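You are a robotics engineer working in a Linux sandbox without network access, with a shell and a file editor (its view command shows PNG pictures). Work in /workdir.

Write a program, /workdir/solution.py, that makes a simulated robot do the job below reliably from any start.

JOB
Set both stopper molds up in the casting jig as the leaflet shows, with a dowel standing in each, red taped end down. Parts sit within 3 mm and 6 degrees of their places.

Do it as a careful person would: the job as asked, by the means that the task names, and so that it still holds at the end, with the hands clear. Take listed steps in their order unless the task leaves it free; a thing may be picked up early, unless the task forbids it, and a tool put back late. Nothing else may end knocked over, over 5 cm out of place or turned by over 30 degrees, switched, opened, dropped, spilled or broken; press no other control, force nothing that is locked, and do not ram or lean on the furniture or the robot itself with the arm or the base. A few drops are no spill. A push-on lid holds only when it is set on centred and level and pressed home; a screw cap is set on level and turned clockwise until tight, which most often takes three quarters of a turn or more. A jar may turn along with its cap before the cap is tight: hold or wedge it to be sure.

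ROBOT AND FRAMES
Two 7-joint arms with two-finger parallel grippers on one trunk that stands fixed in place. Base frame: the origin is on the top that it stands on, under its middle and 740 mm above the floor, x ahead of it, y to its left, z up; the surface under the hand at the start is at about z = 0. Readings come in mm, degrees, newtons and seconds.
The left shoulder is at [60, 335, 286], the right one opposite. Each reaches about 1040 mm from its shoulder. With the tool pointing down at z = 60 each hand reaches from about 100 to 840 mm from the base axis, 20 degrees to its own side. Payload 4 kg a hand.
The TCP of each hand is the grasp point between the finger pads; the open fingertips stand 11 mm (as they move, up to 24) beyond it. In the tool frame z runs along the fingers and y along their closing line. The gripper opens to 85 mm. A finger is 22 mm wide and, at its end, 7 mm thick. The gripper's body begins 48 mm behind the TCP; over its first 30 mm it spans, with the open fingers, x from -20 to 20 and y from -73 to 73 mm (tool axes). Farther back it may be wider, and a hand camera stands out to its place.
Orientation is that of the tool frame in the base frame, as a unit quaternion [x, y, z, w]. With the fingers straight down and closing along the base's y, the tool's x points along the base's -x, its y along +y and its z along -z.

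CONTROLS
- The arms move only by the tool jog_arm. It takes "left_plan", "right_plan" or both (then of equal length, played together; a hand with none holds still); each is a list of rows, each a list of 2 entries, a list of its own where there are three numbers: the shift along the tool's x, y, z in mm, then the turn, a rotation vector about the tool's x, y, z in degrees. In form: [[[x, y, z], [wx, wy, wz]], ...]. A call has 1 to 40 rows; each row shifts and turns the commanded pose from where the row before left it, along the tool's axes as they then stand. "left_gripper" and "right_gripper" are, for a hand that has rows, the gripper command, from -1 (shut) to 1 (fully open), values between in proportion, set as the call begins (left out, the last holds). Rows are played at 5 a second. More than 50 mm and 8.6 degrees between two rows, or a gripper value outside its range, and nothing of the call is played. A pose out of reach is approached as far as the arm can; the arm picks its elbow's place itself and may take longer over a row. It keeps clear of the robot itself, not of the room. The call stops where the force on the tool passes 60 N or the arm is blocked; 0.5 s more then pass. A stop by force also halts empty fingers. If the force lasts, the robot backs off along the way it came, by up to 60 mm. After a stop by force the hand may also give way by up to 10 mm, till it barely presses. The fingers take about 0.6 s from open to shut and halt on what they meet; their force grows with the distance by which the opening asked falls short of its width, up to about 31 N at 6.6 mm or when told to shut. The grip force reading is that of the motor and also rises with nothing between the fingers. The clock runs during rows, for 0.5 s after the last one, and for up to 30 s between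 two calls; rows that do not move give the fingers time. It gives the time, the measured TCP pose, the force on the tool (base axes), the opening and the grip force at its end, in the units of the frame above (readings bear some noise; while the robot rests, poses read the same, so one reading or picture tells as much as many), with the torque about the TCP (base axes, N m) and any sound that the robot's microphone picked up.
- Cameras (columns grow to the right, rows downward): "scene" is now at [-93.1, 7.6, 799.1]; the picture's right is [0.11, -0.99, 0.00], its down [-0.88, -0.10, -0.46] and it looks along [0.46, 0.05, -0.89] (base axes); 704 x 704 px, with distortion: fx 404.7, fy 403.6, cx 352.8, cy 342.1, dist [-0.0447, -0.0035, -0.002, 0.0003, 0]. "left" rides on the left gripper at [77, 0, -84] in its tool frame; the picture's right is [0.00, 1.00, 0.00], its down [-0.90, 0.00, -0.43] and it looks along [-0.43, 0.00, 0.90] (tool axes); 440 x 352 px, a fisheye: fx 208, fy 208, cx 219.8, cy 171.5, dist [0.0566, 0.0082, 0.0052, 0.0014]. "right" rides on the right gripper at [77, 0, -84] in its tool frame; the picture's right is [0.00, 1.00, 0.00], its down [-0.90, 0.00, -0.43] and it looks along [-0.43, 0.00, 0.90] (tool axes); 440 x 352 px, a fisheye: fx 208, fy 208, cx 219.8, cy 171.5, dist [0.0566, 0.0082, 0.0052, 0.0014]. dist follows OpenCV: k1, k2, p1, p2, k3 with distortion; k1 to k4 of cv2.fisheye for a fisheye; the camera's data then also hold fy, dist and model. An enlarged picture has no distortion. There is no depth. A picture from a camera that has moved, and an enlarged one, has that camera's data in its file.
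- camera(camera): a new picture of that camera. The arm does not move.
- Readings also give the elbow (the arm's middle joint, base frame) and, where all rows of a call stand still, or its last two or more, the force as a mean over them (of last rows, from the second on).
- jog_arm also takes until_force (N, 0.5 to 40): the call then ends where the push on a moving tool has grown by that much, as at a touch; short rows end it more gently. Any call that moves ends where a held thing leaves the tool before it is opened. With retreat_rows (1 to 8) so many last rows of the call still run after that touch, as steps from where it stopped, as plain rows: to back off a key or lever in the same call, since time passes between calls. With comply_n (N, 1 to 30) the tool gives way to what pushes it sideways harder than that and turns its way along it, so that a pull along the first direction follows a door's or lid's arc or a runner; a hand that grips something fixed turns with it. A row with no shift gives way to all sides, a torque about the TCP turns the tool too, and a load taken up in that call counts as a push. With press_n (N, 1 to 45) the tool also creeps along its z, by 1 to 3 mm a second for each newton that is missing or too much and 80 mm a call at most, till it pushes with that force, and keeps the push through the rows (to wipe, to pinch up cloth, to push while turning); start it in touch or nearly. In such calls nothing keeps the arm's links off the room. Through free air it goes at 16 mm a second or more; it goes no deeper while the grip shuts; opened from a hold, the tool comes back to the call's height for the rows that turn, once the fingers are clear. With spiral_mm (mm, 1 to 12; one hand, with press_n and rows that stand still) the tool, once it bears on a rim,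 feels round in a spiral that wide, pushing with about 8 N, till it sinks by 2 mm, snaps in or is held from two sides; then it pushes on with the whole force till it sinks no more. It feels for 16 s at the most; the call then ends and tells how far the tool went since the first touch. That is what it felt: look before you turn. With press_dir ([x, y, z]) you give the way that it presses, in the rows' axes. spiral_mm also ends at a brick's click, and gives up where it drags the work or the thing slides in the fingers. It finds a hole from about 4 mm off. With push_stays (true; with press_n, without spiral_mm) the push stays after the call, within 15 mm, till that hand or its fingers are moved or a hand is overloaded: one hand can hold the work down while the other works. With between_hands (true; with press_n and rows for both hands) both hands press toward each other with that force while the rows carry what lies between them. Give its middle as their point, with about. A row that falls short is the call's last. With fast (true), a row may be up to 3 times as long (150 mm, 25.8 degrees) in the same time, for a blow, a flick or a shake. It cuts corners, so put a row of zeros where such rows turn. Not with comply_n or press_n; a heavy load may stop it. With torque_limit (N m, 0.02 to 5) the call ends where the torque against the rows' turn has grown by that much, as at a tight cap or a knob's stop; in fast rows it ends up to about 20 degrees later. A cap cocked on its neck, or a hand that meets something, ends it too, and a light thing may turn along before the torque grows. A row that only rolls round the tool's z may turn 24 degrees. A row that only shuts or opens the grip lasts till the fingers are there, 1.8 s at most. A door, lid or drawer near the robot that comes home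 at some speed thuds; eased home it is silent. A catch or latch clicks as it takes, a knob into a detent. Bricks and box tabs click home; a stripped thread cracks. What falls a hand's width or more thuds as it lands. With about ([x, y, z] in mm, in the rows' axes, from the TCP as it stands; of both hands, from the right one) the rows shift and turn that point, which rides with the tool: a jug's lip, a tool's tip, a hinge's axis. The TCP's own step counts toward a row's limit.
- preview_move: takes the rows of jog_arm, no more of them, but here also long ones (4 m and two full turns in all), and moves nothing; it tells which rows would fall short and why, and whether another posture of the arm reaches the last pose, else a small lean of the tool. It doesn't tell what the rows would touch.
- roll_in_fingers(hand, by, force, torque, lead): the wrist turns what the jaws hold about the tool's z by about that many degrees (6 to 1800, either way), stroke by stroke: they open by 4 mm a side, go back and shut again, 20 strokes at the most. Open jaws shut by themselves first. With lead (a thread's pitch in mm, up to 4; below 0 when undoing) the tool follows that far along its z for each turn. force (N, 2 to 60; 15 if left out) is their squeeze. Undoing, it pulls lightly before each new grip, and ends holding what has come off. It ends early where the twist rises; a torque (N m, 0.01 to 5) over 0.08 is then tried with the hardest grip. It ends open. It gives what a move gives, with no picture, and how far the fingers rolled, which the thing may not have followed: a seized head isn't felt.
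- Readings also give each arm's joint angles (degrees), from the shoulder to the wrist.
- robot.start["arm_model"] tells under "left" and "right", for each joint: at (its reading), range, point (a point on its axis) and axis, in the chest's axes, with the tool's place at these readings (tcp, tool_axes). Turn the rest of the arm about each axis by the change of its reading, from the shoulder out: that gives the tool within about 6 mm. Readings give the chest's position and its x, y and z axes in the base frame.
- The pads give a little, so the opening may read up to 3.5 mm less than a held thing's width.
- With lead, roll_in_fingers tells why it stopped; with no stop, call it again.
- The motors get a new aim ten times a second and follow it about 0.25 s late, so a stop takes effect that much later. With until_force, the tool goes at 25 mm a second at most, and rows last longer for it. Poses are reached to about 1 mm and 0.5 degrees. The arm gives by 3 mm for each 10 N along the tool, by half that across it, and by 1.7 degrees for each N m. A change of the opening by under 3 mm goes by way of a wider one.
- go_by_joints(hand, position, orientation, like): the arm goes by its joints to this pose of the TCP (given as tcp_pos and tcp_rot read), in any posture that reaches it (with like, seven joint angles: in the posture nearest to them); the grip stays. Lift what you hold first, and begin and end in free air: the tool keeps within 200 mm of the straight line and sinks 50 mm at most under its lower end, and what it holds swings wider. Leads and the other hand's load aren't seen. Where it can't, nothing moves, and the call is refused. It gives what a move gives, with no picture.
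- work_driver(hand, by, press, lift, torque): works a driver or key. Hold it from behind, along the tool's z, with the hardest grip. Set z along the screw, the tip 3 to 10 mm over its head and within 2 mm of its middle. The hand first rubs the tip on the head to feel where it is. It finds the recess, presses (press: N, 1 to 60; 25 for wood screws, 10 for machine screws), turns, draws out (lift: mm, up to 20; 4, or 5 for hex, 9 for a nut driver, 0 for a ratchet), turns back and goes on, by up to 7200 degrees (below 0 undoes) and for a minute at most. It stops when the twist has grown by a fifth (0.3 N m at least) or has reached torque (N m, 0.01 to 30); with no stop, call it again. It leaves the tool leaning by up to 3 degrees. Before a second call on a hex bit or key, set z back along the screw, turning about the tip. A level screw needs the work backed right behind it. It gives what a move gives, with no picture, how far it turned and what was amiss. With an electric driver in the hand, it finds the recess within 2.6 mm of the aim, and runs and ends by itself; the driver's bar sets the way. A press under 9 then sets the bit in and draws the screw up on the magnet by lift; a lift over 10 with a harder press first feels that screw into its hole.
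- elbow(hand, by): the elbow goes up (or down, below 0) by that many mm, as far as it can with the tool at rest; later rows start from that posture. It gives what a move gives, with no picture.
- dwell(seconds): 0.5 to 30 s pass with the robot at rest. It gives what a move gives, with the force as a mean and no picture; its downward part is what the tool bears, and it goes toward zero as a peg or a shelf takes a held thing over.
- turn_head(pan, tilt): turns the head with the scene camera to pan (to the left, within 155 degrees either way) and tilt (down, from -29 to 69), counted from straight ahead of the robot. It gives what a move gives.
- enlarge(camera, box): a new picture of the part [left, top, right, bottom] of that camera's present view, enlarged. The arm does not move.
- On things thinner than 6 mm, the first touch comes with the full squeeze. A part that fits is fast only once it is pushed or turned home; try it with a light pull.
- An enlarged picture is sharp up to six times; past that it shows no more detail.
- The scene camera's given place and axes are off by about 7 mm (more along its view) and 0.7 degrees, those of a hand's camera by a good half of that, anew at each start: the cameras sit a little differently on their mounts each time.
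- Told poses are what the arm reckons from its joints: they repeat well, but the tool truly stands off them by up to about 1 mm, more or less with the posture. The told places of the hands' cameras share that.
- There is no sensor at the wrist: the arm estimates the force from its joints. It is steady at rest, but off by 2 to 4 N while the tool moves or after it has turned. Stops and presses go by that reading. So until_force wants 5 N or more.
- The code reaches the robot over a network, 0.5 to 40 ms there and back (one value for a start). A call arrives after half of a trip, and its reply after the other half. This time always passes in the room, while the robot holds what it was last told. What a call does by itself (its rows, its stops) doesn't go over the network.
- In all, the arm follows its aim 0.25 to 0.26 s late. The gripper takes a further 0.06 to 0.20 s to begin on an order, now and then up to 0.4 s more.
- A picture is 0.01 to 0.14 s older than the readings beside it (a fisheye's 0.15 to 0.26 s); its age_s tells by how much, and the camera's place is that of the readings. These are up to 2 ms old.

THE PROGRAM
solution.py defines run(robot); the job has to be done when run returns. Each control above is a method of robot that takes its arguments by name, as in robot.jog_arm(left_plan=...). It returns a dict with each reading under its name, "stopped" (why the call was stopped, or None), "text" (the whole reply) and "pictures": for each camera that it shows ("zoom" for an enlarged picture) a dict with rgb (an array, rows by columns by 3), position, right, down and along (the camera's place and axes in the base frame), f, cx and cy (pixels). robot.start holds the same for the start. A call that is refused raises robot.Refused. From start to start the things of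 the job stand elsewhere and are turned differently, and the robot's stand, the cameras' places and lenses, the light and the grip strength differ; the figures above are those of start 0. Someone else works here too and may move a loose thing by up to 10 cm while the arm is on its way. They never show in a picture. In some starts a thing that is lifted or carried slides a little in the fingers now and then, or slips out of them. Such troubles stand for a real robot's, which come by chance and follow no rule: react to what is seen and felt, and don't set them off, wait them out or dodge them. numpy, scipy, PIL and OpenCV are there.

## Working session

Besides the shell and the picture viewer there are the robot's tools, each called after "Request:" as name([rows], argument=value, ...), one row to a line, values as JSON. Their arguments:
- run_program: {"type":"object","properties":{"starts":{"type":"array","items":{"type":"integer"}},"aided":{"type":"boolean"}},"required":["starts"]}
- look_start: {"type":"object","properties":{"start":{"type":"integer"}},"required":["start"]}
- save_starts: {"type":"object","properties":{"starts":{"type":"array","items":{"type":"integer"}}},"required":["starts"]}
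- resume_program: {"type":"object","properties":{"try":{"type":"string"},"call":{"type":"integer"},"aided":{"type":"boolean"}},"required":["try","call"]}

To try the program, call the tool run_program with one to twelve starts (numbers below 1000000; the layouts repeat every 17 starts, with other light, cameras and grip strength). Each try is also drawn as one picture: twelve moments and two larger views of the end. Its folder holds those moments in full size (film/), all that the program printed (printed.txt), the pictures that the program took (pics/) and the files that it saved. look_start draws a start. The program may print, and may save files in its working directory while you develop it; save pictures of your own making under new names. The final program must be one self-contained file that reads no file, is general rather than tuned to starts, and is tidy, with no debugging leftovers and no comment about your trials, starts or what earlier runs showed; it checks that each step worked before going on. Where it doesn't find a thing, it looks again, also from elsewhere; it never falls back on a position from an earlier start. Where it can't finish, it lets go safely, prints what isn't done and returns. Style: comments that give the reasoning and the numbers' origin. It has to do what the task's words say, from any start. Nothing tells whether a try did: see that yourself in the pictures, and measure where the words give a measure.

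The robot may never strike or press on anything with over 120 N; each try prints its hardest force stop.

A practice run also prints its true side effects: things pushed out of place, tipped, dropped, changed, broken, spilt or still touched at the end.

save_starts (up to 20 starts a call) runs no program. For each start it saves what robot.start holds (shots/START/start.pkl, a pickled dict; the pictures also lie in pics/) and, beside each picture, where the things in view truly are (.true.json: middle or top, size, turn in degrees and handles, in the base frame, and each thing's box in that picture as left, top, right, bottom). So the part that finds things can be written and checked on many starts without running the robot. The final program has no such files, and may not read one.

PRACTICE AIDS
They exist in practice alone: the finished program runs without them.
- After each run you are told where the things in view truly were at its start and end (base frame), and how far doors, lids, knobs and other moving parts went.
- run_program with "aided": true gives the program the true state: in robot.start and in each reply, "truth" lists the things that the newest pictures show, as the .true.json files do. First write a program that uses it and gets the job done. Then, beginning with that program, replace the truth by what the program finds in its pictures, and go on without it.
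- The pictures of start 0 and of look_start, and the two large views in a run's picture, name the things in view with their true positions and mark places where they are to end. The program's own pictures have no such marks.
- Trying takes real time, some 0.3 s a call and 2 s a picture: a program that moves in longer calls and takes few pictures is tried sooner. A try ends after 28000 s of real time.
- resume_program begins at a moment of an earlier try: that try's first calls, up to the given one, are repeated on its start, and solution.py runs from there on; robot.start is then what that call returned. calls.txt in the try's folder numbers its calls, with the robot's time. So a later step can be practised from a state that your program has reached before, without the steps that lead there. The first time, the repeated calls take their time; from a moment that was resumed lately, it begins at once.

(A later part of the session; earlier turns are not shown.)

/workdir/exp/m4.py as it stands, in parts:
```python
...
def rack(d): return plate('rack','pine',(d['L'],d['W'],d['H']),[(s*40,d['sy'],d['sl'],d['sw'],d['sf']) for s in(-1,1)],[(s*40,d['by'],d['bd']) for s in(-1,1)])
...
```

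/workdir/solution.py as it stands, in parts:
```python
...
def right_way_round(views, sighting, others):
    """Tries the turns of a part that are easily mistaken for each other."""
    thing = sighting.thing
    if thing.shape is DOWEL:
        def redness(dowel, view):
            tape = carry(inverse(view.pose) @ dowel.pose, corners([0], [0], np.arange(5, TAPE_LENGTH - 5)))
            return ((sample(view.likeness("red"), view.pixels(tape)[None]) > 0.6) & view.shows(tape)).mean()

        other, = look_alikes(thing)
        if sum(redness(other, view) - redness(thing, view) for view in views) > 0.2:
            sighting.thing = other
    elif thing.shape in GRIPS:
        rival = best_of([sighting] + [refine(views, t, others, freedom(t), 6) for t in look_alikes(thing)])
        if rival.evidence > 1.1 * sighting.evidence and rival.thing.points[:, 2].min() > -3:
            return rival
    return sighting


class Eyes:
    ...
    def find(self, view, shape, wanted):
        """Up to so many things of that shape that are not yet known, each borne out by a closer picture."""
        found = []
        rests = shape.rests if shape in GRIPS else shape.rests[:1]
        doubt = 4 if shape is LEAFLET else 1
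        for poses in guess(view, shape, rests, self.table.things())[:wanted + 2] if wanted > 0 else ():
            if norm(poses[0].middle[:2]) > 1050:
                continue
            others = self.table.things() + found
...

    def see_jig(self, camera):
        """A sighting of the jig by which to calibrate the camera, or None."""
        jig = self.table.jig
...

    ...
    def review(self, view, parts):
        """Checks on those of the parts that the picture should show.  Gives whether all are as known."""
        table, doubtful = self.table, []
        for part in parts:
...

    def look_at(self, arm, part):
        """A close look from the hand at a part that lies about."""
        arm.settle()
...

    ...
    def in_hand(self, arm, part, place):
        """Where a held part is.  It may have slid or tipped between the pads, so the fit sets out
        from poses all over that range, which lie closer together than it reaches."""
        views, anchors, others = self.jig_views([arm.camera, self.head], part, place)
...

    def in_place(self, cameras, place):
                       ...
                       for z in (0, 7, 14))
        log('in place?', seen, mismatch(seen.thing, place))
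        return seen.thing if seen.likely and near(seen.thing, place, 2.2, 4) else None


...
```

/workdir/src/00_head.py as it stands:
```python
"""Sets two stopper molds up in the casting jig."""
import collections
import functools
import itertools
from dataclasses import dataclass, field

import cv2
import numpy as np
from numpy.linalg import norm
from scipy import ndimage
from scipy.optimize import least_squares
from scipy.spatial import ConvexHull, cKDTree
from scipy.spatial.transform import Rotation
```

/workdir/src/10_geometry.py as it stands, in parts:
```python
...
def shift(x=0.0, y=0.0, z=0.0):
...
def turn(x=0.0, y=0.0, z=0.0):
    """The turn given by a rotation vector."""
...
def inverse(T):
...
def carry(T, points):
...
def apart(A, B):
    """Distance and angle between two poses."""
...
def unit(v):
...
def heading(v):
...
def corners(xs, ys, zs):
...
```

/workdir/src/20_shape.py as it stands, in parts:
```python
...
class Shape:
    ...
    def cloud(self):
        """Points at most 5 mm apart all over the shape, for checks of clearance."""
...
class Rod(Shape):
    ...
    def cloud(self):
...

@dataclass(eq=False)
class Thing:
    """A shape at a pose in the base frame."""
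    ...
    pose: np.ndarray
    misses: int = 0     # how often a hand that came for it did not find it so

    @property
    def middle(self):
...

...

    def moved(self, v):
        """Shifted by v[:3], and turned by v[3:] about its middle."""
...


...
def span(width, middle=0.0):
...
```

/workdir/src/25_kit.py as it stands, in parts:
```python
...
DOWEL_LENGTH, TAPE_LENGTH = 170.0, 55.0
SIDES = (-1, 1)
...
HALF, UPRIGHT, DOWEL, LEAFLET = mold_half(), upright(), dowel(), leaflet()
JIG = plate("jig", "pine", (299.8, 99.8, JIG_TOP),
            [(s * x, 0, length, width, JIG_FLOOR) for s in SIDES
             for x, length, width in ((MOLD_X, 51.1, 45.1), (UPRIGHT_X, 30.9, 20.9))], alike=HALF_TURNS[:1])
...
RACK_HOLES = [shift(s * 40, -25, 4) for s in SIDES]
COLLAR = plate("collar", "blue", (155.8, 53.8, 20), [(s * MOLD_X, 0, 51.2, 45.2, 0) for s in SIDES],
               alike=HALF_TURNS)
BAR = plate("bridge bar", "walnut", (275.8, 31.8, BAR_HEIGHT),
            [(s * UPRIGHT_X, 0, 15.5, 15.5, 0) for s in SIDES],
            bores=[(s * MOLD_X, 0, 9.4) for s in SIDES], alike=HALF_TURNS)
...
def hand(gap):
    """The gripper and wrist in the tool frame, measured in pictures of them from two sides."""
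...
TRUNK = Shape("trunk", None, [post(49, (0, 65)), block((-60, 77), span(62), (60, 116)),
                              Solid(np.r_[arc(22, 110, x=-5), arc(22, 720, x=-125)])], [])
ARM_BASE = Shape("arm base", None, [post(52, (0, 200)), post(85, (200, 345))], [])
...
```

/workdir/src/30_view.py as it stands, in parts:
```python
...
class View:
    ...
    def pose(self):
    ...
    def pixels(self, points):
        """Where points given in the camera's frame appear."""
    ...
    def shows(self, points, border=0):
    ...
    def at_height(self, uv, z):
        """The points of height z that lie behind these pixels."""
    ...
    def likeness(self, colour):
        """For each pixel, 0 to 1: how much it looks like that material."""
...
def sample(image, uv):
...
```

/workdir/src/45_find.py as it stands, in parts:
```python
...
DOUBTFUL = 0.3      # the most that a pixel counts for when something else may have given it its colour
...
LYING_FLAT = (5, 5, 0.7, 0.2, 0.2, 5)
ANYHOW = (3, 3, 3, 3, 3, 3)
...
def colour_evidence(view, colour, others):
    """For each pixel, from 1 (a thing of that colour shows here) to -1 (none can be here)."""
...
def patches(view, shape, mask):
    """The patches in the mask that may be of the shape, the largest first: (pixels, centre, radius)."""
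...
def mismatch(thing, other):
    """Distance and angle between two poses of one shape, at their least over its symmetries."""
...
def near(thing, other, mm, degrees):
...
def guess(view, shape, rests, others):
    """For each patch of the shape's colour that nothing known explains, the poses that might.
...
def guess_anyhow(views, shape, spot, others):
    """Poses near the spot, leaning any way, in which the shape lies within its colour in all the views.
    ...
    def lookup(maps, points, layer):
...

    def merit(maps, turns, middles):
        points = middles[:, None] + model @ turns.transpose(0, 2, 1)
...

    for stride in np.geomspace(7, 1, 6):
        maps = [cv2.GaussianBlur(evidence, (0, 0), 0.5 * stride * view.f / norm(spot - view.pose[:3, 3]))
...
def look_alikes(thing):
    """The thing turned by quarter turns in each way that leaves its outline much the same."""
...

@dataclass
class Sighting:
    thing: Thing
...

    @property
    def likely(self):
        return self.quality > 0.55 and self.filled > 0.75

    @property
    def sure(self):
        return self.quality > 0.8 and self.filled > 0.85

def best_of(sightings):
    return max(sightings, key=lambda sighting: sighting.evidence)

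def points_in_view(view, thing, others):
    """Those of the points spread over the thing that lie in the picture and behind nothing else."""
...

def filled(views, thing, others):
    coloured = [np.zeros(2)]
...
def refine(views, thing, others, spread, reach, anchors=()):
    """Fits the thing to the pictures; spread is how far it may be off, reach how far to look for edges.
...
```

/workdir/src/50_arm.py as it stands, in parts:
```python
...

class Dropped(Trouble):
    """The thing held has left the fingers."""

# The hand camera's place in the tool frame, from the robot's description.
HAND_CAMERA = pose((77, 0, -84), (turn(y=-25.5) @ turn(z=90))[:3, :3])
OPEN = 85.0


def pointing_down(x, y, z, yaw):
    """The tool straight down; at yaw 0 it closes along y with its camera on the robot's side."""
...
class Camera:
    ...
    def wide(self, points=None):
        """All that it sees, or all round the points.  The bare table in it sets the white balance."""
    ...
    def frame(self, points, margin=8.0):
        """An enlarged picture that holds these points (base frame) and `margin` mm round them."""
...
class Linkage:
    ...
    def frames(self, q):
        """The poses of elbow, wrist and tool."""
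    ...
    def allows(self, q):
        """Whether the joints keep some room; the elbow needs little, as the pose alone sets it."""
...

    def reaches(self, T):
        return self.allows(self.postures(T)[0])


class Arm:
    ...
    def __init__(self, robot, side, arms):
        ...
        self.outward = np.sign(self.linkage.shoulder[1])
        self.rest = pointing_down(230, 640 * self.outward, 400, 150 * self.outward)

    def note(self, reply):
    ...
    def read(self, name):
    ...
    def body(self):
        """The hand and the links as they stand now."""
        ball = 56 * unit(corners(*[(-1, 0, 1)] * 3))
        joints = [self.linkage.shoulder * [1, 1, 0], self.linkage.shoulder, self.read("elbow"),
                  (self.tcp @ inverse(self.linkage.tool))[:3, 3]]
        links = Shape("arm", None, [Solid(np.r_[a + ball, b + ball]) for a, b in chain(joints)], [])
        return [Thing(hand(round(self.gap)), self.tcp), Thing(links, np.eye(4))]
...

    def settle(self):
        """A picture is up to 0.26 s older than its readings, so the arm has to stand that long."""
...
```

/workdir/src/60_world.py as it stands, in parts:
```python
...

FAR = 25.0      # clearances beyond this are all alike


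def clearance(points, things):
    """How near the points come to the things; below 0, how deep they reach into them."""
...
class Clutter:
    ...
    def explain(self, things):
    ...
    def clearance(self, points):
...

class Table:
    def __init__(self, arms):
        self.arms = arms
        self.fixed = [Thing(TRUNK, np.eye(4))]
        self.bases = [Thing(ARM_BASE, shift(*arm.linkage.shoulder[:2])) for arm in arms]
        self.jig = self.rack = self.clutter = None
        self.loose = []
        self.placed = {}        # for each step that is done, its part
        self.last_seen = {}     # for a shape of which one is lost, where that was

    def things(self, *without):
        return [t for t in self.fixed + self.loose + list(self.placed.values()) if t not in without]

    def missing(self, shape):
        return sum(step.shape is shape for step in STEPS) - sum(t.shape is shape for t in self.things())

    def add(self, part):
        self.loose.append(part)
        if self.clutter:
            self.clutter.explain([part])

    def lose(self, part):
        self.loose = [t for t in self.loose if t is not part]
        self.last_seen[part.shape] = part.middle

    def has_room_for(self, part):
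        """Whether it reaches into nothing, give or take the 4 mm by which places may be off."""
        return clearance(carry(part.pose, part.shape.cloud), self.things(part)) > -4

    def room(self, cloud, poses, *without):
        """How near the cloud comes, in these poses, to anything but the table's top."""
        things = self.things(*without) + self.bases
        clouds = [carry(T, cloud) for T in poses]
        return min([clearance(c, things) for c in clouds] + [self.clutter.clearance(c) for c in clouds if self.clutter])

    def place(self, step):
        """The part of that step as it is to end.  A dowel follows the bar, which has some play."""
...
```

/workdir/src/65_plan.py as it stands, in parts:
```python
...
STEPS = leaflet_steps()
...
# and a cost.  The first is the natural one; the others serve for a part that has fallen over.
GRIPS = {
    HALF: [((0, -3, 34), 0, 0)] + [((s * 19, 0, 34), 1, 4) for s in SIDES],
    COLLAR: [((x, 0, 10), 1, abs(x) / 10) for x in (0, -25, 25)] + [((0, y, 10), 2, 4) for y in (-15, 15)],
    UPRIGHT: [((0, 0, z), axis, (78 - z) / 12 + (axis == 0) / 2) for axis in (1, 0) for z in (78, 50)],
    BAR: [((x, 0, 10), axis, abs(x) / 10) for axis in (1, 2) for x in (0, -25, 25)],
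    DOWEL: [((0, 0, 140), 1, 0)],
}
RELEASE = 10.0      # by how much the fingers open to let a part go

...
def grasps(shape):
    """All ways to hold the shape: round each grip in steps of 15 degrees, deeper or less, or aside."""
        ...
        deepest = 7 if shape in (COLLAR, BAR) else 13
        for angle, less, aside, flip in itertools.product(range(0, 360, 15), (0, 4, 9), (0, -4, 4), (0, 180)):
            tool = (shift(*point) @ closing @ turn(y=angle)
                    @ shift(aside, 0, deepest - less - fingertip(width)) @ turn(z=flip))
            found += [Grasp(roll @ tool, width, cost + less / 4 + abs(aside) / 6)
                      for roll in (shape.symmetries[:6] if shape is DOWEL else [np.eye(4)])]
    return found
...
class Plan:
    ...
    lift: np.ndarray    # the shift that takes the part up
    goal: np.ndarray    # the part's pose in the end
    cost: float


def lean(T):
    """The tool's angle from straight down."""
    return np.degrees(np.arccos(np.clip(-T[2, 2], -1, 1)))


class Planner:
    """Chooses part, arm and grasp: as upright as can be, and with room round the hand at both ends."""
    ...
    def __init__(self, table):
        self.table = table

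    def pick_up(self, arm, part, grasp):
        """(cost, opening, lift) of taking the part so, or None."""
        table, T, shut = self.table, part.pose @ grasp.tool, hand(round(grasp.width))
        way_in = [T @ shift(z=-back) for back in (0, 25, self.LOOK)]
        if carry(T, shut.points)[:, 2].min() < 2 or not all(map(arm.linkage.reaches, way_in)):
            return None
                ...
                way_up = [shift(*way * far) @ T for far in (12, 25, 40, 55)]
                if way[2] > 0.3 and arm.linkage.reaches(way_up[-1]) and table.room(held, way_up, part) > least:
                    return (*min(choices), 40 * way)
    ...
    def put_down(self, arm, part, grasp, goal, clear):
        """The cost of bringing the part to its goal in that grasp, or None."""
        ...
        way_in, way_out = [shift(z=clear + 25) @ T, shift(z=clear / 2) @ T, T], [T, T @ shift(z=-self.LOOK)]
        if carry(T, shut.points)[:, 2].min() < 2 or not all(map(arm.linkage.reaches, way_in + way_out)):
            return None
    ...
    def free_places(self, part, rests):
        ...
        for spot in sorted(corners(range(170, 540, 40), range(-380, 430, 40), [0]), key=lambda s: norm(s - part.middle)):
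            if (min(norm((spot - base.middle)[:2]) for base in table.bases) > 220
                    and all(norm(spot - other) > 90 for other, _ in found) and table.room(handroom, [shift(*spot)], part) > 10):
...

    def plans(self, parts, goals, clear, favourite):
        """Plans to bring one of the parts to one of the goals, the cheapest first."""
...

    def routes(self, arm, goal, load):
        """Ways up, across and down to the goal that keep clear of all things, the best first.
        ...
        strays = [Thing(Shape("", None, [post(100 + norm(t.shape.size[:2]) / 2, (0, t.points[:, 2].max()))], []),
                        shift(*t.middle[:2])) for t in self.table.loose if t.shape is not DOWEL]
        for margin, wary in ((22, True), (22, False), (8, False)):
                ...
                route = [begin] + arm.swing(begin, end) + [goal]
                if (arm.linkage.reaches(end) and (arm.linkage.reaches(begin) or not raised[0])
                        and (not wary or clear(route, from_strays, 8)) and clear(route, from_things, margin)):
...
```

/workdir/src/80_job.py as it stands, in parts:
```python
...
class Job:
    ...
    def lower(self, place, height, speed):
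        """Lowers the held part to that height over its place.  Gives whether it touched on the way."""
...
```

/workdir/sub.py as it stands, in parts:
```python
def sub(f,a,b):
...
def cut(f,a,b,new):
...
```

View /tmp/a.png

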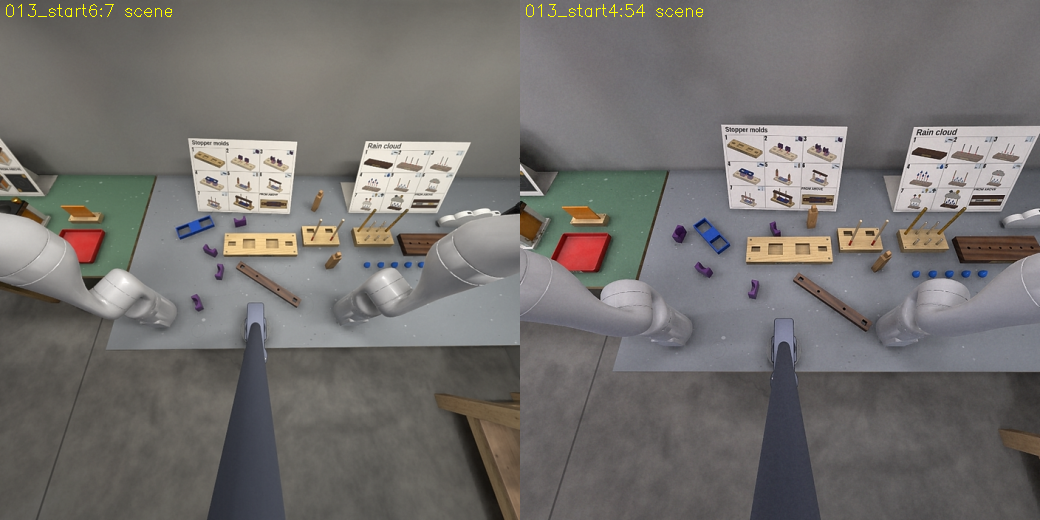

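View /workdir/runs/013_start4/film.png

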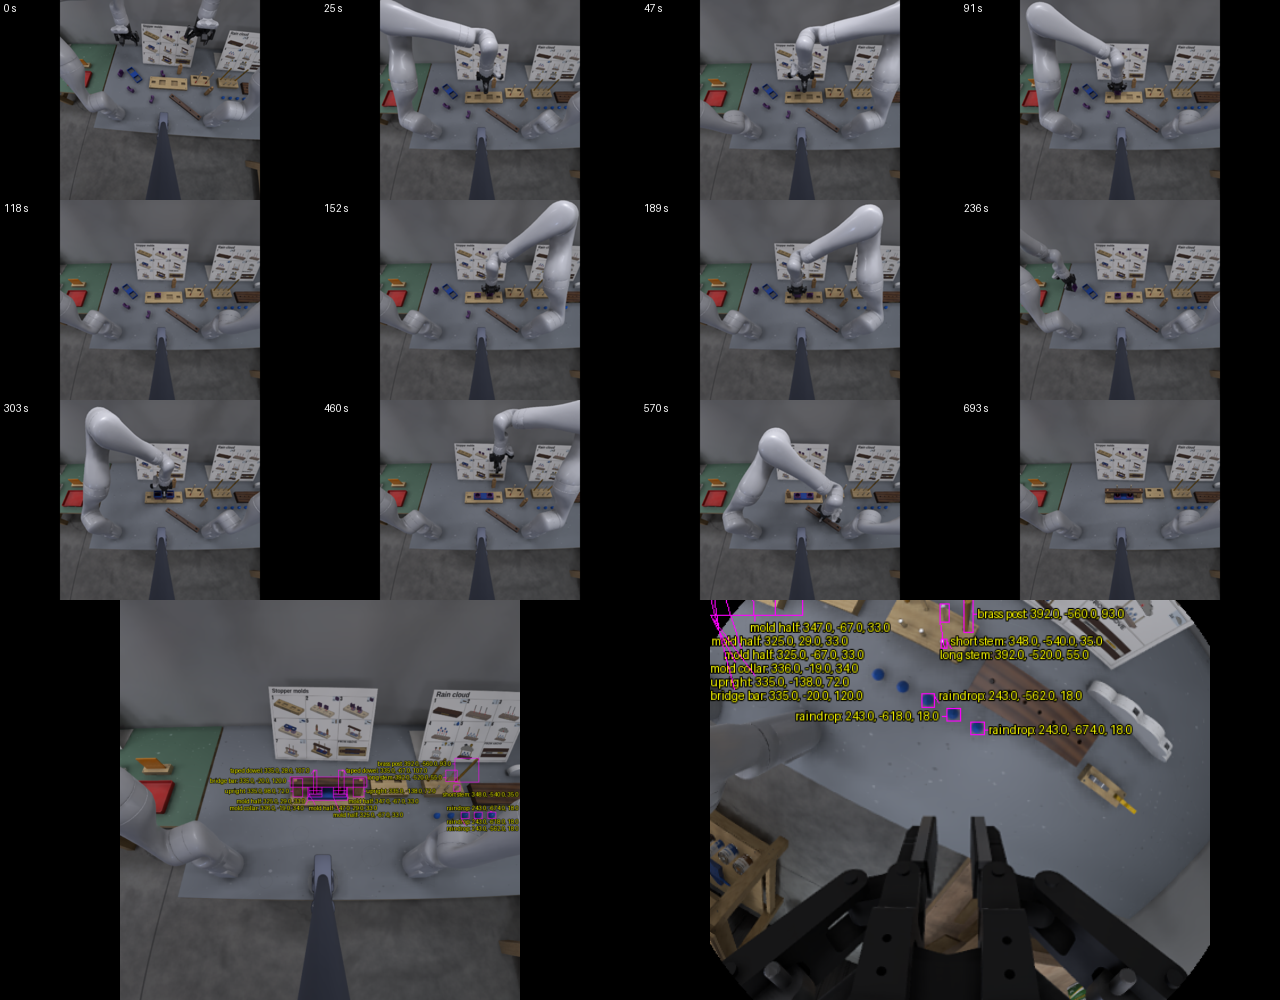

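```bash
cd /workdir; cat > /tmp/e.py <<'E'
from sub import *
sub('00_head.py','dataclass, field','dataclass')
cut('50_arm.py','class Dropped','# The hand camera','')
sub('50_arm.py','pointing_down(230, 640 * self.outward, 400, 150 * self.outward)','pointing_down(150, 790 * self.outward, 380, 150 * self.outward)')
sub('50_arm.py','''    def reaches(self, T):
        return self.allows(self.postures(T)[0])
''','''    def cloud(self, q):
        """Points all round the upper arm and the forearm."""
        elbow, wrist, _ = self.frames(q)
        axis = np.r_[np.linspace(self.shoulder, elbow[:3, 3], 9), np.linspace(elbow[:3, 3], wrist[:3, 3], 9)]
        return (axis[:, None] + LINK_BALL).reshape(-1, 3)
''')
sub('50_arm.py','''OPEN = 85.0
''','''OPEN = 85.0
LINK_BALL = 56 * unit(corners(*[(-1, 0, 1)] * 3))      # swept from joint to joint, it holds an arm's link
''')
sub('50_arm.py','''        ball = 56 * unit(corners(*[(-1, 0, 1)] * 3))
''','')
sub('50_arm.py','a + ball, b + ball','a + LINK_BALL, b + LINK_BALL')
sub('50_arm.py','''    def settle(self):''','''    def raise_elbow(self):
        """The elbow drifts aside as the arm moves; the plans reckon with it at its highest."""
        highest = self.linkage.frames(self.linkage.postures(self.tcp)[0])[0][2, 3]
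        for _ in range(3):
            if self.read("elbow")[2] < highest - 15:
                self.note(self.robot.elbow(hand=self.side, by=200))

    def settle(self):''')

# ---- the table
cut('60_world.py','class Table:','    def has_room_for','''class Table:
    def __init__(self, arms):
        self.arms = arms
        self.fixed = [Thing(TRUNK, np.eye(4))]
        self.bases = {arm: Thing(ARM_BASE, shift(*arm.linkage.shoulder[:2])) for arm in arms}
        self.jig = self.rack = self.clutter = None
        self.loose = []
        self.placed = {}        # for each step that is done, its part
        self.lost = []          # parts that have to be looked for, where they were last

    def things(self, *without):
        return [t for t in self.fixed + self.loose + list(self.placed.values()) if t not in without]

    def missing(self, shape):
        return sum(step.shape is shape for step in STEPS) - sum(t.shape is shape for t in self.things())

    def add(self, part):
        """Takes note of a part that was seen.  If it sits at a place, that step is done."""
        step = next((s for s in STEPS if near(part, self.place(s), *AT_ITS_PLACE)), None)
        if step:
            self.placed[step] = part
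        else:
            self.loose.append(part)
        alike = [t for t in self.lost if t.shape is part.shape]
        if alike:
            self.lost.remove(min(alike, key=lambda t: norm(t.middle - part.middle)))
        if self.clutter:
            self.clutter.explain([part])

    def lose(self, part):
        self.loose = [t for t in self.loose if t is not part]
        self.placed = {step: t for step, t in self.placed.items() if t is not part}
        self.lost.append(part)

''')
sub('60_world.py','''FAR = 25.0      # clearances beyond this are all alike''','''FAR = 25.0                  # clearances beyond this are all alike
AT_ITS_PLACE = (2.4, 5.0)   # mm and degrees: the 3 and 6 that the job allows, less what a measurement errs''')
sub('60_world.py','things = self.things(*without) + self.bases','things = self.things(*without) + list(self.bases.values())')
sub('60_world.py','''    def place(self, step):''','''    def reaches(self, arm, *poses):
        """Whether the arm's joints allow the poses, with its links clear of all that is known."""
        things = self.things() + [base for other, base in self.bases.items() if other is not arm]
        postures = (arm.linkage.postures(T)[0] for T in poses)
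        return all(arm.linkage.allows(q) and clearance(arm.linkage.cloud(q), things) > 15 for q in postures)

    def place(self, step):''')

# ---- plans
f='65_plan.py'
cut(f,'GRIPS = {','RELEASE =','''GRIPS = {
    COLLAR: [((x, 0, 10), 1, abs(x) / 10) for x in (0, -25, 25)] + [((0, y, 10), 2, 4) for y in (-15, 15)],
    HALF: [((0, -3, 34), 0, 0), ((0, 2, 30), 0, 2)] + [((s * 19, 0, 34), 1, 4) for s in SIDES],
    BAR: [((x, 0, 10), axis, abs(x) / 10) for axis in (1, 2) for x in (0, -25, 25, -70, 70)],
    UPRIGHT: [((0, 0, z), axis, (78 - z) / 12 + (axis == 0) / 2) for axis in (1, 0) for z in (78, 50)],
    DOWEL: [((0, 0, 140), 1, 0), ((0, 0, 162), 1, 2)],
}
''')
sub(f,'''            found += [Grasp(roll @ tool, width, cost + less / 4 + abs(aside) / 6)
                      for roll in (shape.symmetries[:6] if shape is DOWEL else [np.eye(4)])]''','''            found += [Grasp(roll @ tool, width, cost + less / 4 + abs(aside) / 6)
                      for roll in (shape.symmetries[:6] if shape is DOWEL else [np.eye(4)])]''')
sub(f,'(0, 4, 9), (0, -4, 4)','(0, 4, 9.8), (0, -4, 4)')
sub(f,'''class Planner:''','''def above_table(T, grasp):
    """Whether the fingertips stay 2 mm above the table; to get round a dowel they have to go lower."""
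    return carry(T, hand(round(grasp.width)).points)[:, 2].min() > (0.5 if grasp.width < 10 else 2)


class Planner:''')
sub(f,'''        self.table = table

    def pick_up''','''        self.table = table
        self.failures = []      # (arm, tool pose) at either end of each plan that went wrong

    def pick_up''')
sub(f,'if carry(T, shut.points)[:, 2].min() < 2 or not all(map(arm.linkage.reaches, way_in)):','if not (above_table(T, grasp) and table.reaches(arm, *way_in)):')
sub(f,'arm.linkage.reaches(way_up[-1])','table.reaches(arm, way_up[-1])')
sub(f,'if carry(T, shut.points)[:, 2].min() < 2 or not all(map(arm.linkage.reaches, way_in + way_out)):','if not (above_table(T, grasp) and self.table.reaches(arm, *way_in, *way_out)):')
sub(f,'for base in table.bases)','for base in table.bases.values())')
cut(f,'    def plans(self','    def routes(','''    def plan(self, part, goals, clear, favourite):
        """The cheapest plan that brings the part to one of the goals, or None."""
        options = []
        for grasp in grasps(part.shape):
            there = part.pose @ grasp.tool
            for goal in goals if lean(there) < 92 and above_table(there, grasp) else ():
                ends = there, goal @ grasp.tool
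                # The square shares a quarter turn evenly between both ends.
                awkward = grasp.cost + sum(lean(T) / 20 + (lean(T) / 30) ** 2 for T in ends)
                for arm in self.table.arms if lean(ends[1]) < 92 else ():
                    stretch = sum(abs(norm((T[:3, 3] - arm.linkage.shoulder)[:2]) - 420) for T in ends)
                    options.append((awkward + stretch / 250 + 0.5 * (arm is not favourite), arm, grasp, goal))
        best, pick_ups = None, {}
        for cost, arm, grasp, goal in sorted(options, key=lambda option: option[0]):
            # The slow checks only add to a cost; a little more is not worth going through all options.
            if best and best.cost <= cost + 1.5:
                break
            if (arm, grasp) not in pick_ups:
                pick_ups[arm, grasp] = self.pick_up(arm, part, grasp)
            last = pick_ups[arm, grasp] and self.put_down(arm, part, grasp, goal, clear)
            if last is not None:
                first, opening, lift = pick_ups[arm, grasp]
                plan = Plan(arm, part, grasp, opening, lift, goal, cost + first + last)
                plan.cost += sum(a is arm and np.less(apart(T, end), (30, 40)).all()
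                                 for a, T in self.failures for end in plan.ends)
                if not best or plan.cost < best.cost:
                    best = plan
        return best

''')
sub(f,'''@dataclass
class Grasp''','''@dataclass(eq=False)
class Grasp''')
sub(f,'''    goal: np.ndarray    # the part's pose in the end
    cost: float
''','''    goal: np.ndarray    # the part's pose in the end
    cost: float

    @property
    def ends(self):
        return self.part.pose @ self.grasp.tool, self.goal @ self.grasp.tool
''')
sub(f,'for t in self.table.loose if t.shape is not DOWEL]','for t in self.table.loose + self.table.lost if t.shape is not DOWEL]')
sub(f,'if (arm.linkage.reaches(end) and (arm.linkage.reaches(begin) or not raised[0])','if (self.table.reaches(arm, *route[1 - raised[0]:-1])')

# ---- finding
f='45_find.py'
sub(f,'return max(sightings, key=lambda sighting: sighting.evidence)','''return max(sightings, key=lambda sighting: sighting.merit)''')
sub(f,'''    @property
    def likely(self):''','''    @property
    def merit(self):
        """Evidence alone would favour a wrong pose that shows more edges than the right one."""
        return max(self.evidence, 0) * self.quality ** 2

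    @property
    def likely(self):''')
cut(f,'''    def merit(maps, turns, middles):''','''    for stride in''','''    # The lines of sight through such places have to pass through the box that holds the shape.
    eyes = np.repeat([view.pose[:3, 3] for view in views], 30, axis=0)
    rays = unit(rng.choice(seeds, len(eyes)) - eyes)

    def merit(maps, turns, middles):
        points = middles[:, None] + model @ turns.transpose(0, 2, 1)
        pace = 1 / (rays @ turns + 1e-9)
        midway, half = (middles[:, None] - eyes) @ turns * pace, np.abs(pace) * shape.size / 2
        missed = ((midway - half).max(2) - (midway + half).min(2)).clip(0, 15) / 15
        sunk = -(points[..., 2].min(1) + 1).clip(None, 0)
        return lookup(maps, points, taped).mean(1) - missed.mean(1) - 0.05 * sunk

''')
E
python /tmp/e.py
cat > src/70_eyes.py <<'E'
# ---------------------------------------------------------------------------
# Looking: what the cameras add to what is known.
# ---------------------------------------------------------------------------

def laid_flat(thing):
    """The thing exactly as it would rest on the table, or None if it is over 3 mm or degrees off that."""
    shape, T = thing.shape, thing.pose
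    if shape is DOWEL:
        T = T @ turn(z=heading(T[2, :2]))
    for rest in (rest @ s for rest in shape.rests for s in shape.symmetries):
        level = shift(*thing.middle[:2]) @ turn(z=heading((T @ inverse(rest))[:3, 0])) @ rest
        if abs((carry(level, shape.middle) - thing.middle)[2]) < 3 and apart(level, T)[1] < 3:
            return Thing(shape, level)
    return None


def check(views, thing, others, reach=10):
    """Fits a loose thing anew.  The table, if it lies on it, tells more of its height than a picture."""
    flat = laid_flat(thing)
    seen = refine(views, flat or thing, others, LYING_FLAT if flat else ANYHOW, reach)
    if thing.shape is DOWEL and abs(thing.pose[2, 2]) < 0.95:
        # The fingers have half a millimetre to spare over the table, and have to close level.
        seen.thing.pose = seen.thing.pose @ turn(z=heading(seen.thing.pose[2, :2]))
        seen.thing = laid_flat(seen.thing) or seen.thing
    return seen


def right_way_round(views, sighting, others):
    """Tries the turns of a part that are easily mistaken for each other."""
    thing = sighting.thing
    if thing.shape is DOWEL:
        def redness(dowel, view):
            tape = carry(inverse(view.pose) @ dowel.pose, corners([0], [0], np.arange(5, TAPE_LENGTH - 5)))
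            return ((sample(view.likeness("red"), view.pixels(tape)[None]) > 0.6) & view.shows(tape)).mean()

        other, = look_alikes(thing)
        if sum(redness(other, view) - redness(thing, view) for view in views) > 0.2:
            sighting.thing = other
    elif thing.shape in GRIPS:
        rival = best_of([sighting] + [check(views, t, others, 6) for t in look_alikes(thing)])
        if rival.merit > 1.1 * sighting.merit and rival.thing.points[:, 2].min() > -3:
            return rival
    return sighting


class Eyes:
    def __init__(self, robot, table):
        self.table = table
        self.head = Camera(robot, "scene", table.arms)

    def overviews(self):
        """The part of the table where the kit is laid out, and all that the head sees."""
        return [self.head.frame(corners((50, 620), span(1080), [0])), self.head.wide()]

    # ----- Things that rest on the table -----

    def find(self, view, shape, wanted):
        """Up to so many things of that shape that are not yet known, each borne out by a closer picture."""
        found = []
        rests = shape.rests if shape in GRIPS else shape.rests[:1]
        doubt = 4 if shape is LEAFLET else 1
        for poses in guess(view, shape, rests, self.table.things())[:wanted + 2] if wanted > 0 else ():
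            if norm(poses[0].middle[:2]) > 1050:
                continue
            others = self.table.things() + found
            close = [view.camera.frame(poses[0].points, margin=20)]
            best = best_of(refine(close, t, others, np.multiply(LYING_FLAT, doubt), 10 * doubt) for t in poses)
            if best.likely and best.evidence > 30:
                if shape in GRIPS:
                    best = right_way_round(close, check(close, best.thing, others, 4), others)
                # Parts that are not yet known may hide some of a fixture's outline.
                if (best.sure or shape not in GRIPS and best.quality > 0.7) and self.table.has_room_for(best.thing):
                    found.append(best.thing)
            log('  candidate', best)
            if len(found) == wanted:
                break
        return found

    def see_jig(self, camera):
        """A sighting of the jig by which to calibrate the camera, or None."""
        jig = self.table.jig
        view, others = camera.frame(jig.points, margin=45), [t for t in self.table.fixed if t.shape is TRUNK]
        for poses in guess(view, JIG, JIG.rests[:1], others)[:1]:
            seen = refine([view], poses[0], others, (5, 5, 6, 0.4, 0.4, 3), 14)
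            seen = refine([view], seen.thing, others, (2, 2, 4, 0.3, 0.3, 1), 5)
            log('jig', seen)
            if seen.likely and seen.evidence > 100:
                T = min((seen.thing.pose @ s for s in JIG.symmetries), key=lambda T: apart(T, jig.pose)[1])
                return view.told, carry(inverse(view.pose) @ T, JIG.points)
        return None

    def find_parts(self, view):
        """Looks for all the parts that are missing, in the rack and on the table."""
        table = self.table
        for hole in RACK_HOLES if table.rack else ():
            dowel = Thing(DOWEL, table.rack.pose @ hole)
            if (table.missing(DOWEL) > 0 and not any(near(dowel, t, 15, 181) for t in table.loose)
                    and shows_most(view, dowel, table.things())):
                close = [view.camera.frame(dowel.points, margin=15)]
                seen = refine(close, dowel, table.things(), (2, 2, 1, 1.5, 1.5, 0.1), 8)
                if seen.likely and seen.quality > 0.7:
                    table.add(right_way_round(close, seen, table.things()).thing)
        for shape in GRIPS:
            for part in self.find(view, shape, table.missing(shape)):
                table.add(part)

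    def review(self, view, parts):
        """Checks on those of the loose parts that the picture should show, and looks for the missing."""
        table, doubtful = self.table, []
        for part in parts:
            others = table.things(part)
            if shows_most(view, part, others):
                seen = check([view], part, others)
                if not seen.sure:
                    seen = check([view.camera.frame(part.points, margin=15)], part, others)
                # Shifted along its length, a long part keeps most of its outline, but not its filling.
                if not (seen.likely and seen.filled > 0.88 and near(seen.thing, part, 8, 8)):
                    log('  doubtful', part, seen)
                    doubtful.append(part)
        for part in doubtful:
            table.lose(part)
        self.find_parts(view)

    def review_placed(self, view):
        """A part in the jig is much hidden by its neighbours; it counts as gone only if its colour is."""
        for part in list(self.table.placed.values()):
            others = self.table.things(part)
            if shows_most(view, part, others, 0.3):
                close = [view.camera.frame(part.points, margin=15)]
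                seen = refine(close, part, others, (1, 1, 1, 1.5, 1.5, 1), 5)
                log('  placed', seen, mismatch(seen.thing, part))
                if seen.filled < 0.5 or seen.quality < 0.35:
                    self.table.lose(part)

    def look_at(self, arm, part):
        """A close look from the hand at a part that lies about."""
        views, others = [arm.camera.frame(part.points, margin=12)], self.table.things(part)
        return right_way_round(views, check(views, part, others), others)

    def traces(self, view, shape, earlier=None):
        """The spots where a shape's colour shows unexplained; with an earlier view, those that changed since."""
        evidence = colour_evidence(view, shape.colour, self.table.things())
        mask = evidence > 0.5
        if earlier:
            # Grain, once blurred, stays below a third of this.
            changed = norm(cv2.GaussianBlur(view.rgb - earlier.rgb, (0, 0), 1), axis=2) > 15
            mask = (evidence > 0.6 * DOUBTFUL) & changed
        mask = ndimage.binary_opening(mask, np.ones((2, 2)))
        return [view.at_height(uv, 20) for _, uv, _ in patches(view, shape, mask)]

    def find_anyhow(self, views, shape, spot):
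        """Looks near the spot for a part that may lie or lean any way, in views from several sides."""
        table, others = self.table, self.table.things()
        guesses = [t for t in table.lost + [table.place(step) for step in STEPS] if t.shape is shape]
        for view in views[1:]:
            guesses += [t for poses in guess(view, shape, shape.rests, others)[:2] for t in poses]
        sightings = [check(views, t, others) for t in guesses if norm(t.middle - spot) < 200 and table.has_room_for(t)]
        for thing in guess_anyhow(views, shape, spot, others):
            thing = refine(views, thing, others, np.multiply(ANYHOW, (1, 1, 1, 3, 3, 3)), 8).thing
            sightings.append(check(views, thing, others, 5))
        if sightings:
            best = check(views, right_way_round(views, best_of(sightings), others).thing, others, 4)
            log('  anyhow', best)
            if best.likely and best.quality > 0.65 and table.has_room_for(best.thing):
                table.add(best.thing)

    # ----- Parts at the jig -----

    def jig_views(self, arm, part, place):
        """The hand's and the head's pictures of a part and its place, their anchors and all else."""
        table = self.table
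        anchors = [table.jig] + [t for t in table.placed.values() if t.shape is BAR and part.shape is DOWEL]
        views = [camera.frame(np.r_[part.points, place.points], margin=16) for camera in (arm.camera, self.head)]
        return views, anchors, table.things(part, *anchors)

    def in_hand(self, arm, part, place):
        """Where a held part is.  It may have slid or tipped between the pads, so the fit sets out
        from poses all over that range, which lie closer together than it reaches."""
        views, anchors, others = self.jig_views(arm, part, place)
        pads = arm.tcp @ shift(z=10)

        def best_from(tips, downs):
            slides = [shift(z=-down) @ pads @ shift(x) @ turn(y=tip) @ inverse(pads)
                      for down in downs for x in (0, -8, 8) for tip in tips]
            rough = [refine(views[:1], Thing(part.shape, S @ part.pose), others + anchors, (3, 3, 3, 2, 2, 2), 7)
                     for S in slides]
            return best_of(refine(views, s.thing, others, (2, 2, 2, 1.5, 1.5, 1.5), 4, anchors)
                           for s in sorted(rough, key=lambda s: -s.merit)[:3])

        seen = best_from((0, -7, 7), (0, -8, 8, 16))
        if not (seen.sure and near(seen.thing, part, 4, 4)):
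            seen = best_of([seen, best_from([s * tip for s in SIDES for tip in range(14, 70, 9)], (0, 10, 22))])
        return seen

    def in_place(self, arm, place):
        """Looks whether a part sits at that place, and takes note of it if so."""
        views, anchors, others = self.jig_views(arm, place, place)
        # Standing on the rim instead, it would show many of the same edges.
        seen = best_of(refine(views, place.moved([0, 0, z, 0, 0, 0]), others, (2, 2, 2, 2, 2, 2), 5, anchors)
                       for z in (0, 7, 14))
        log('in place?', seen, mismatch(seen.thing, place))
        if seen.likely and near(seen.thing, place, *AT_ITS_PLACE):
            self.table.add(seen.thing)


E
cat > /tmp/e.py <<'E'
from sub import *
sub('45_find.py','''def filled(views''','''def shows_most(view, thing, others, share=0.6):
    return len(points_in_view(view, thing, others)) > share * len(thing.shape.cloud)


def filled(views''')
sub('20_shape.py','''    misses: int = 0     # how often a hand that came for it did not find it so
''','')
E
python /tmp/e.py
```

```text
(no output)
```

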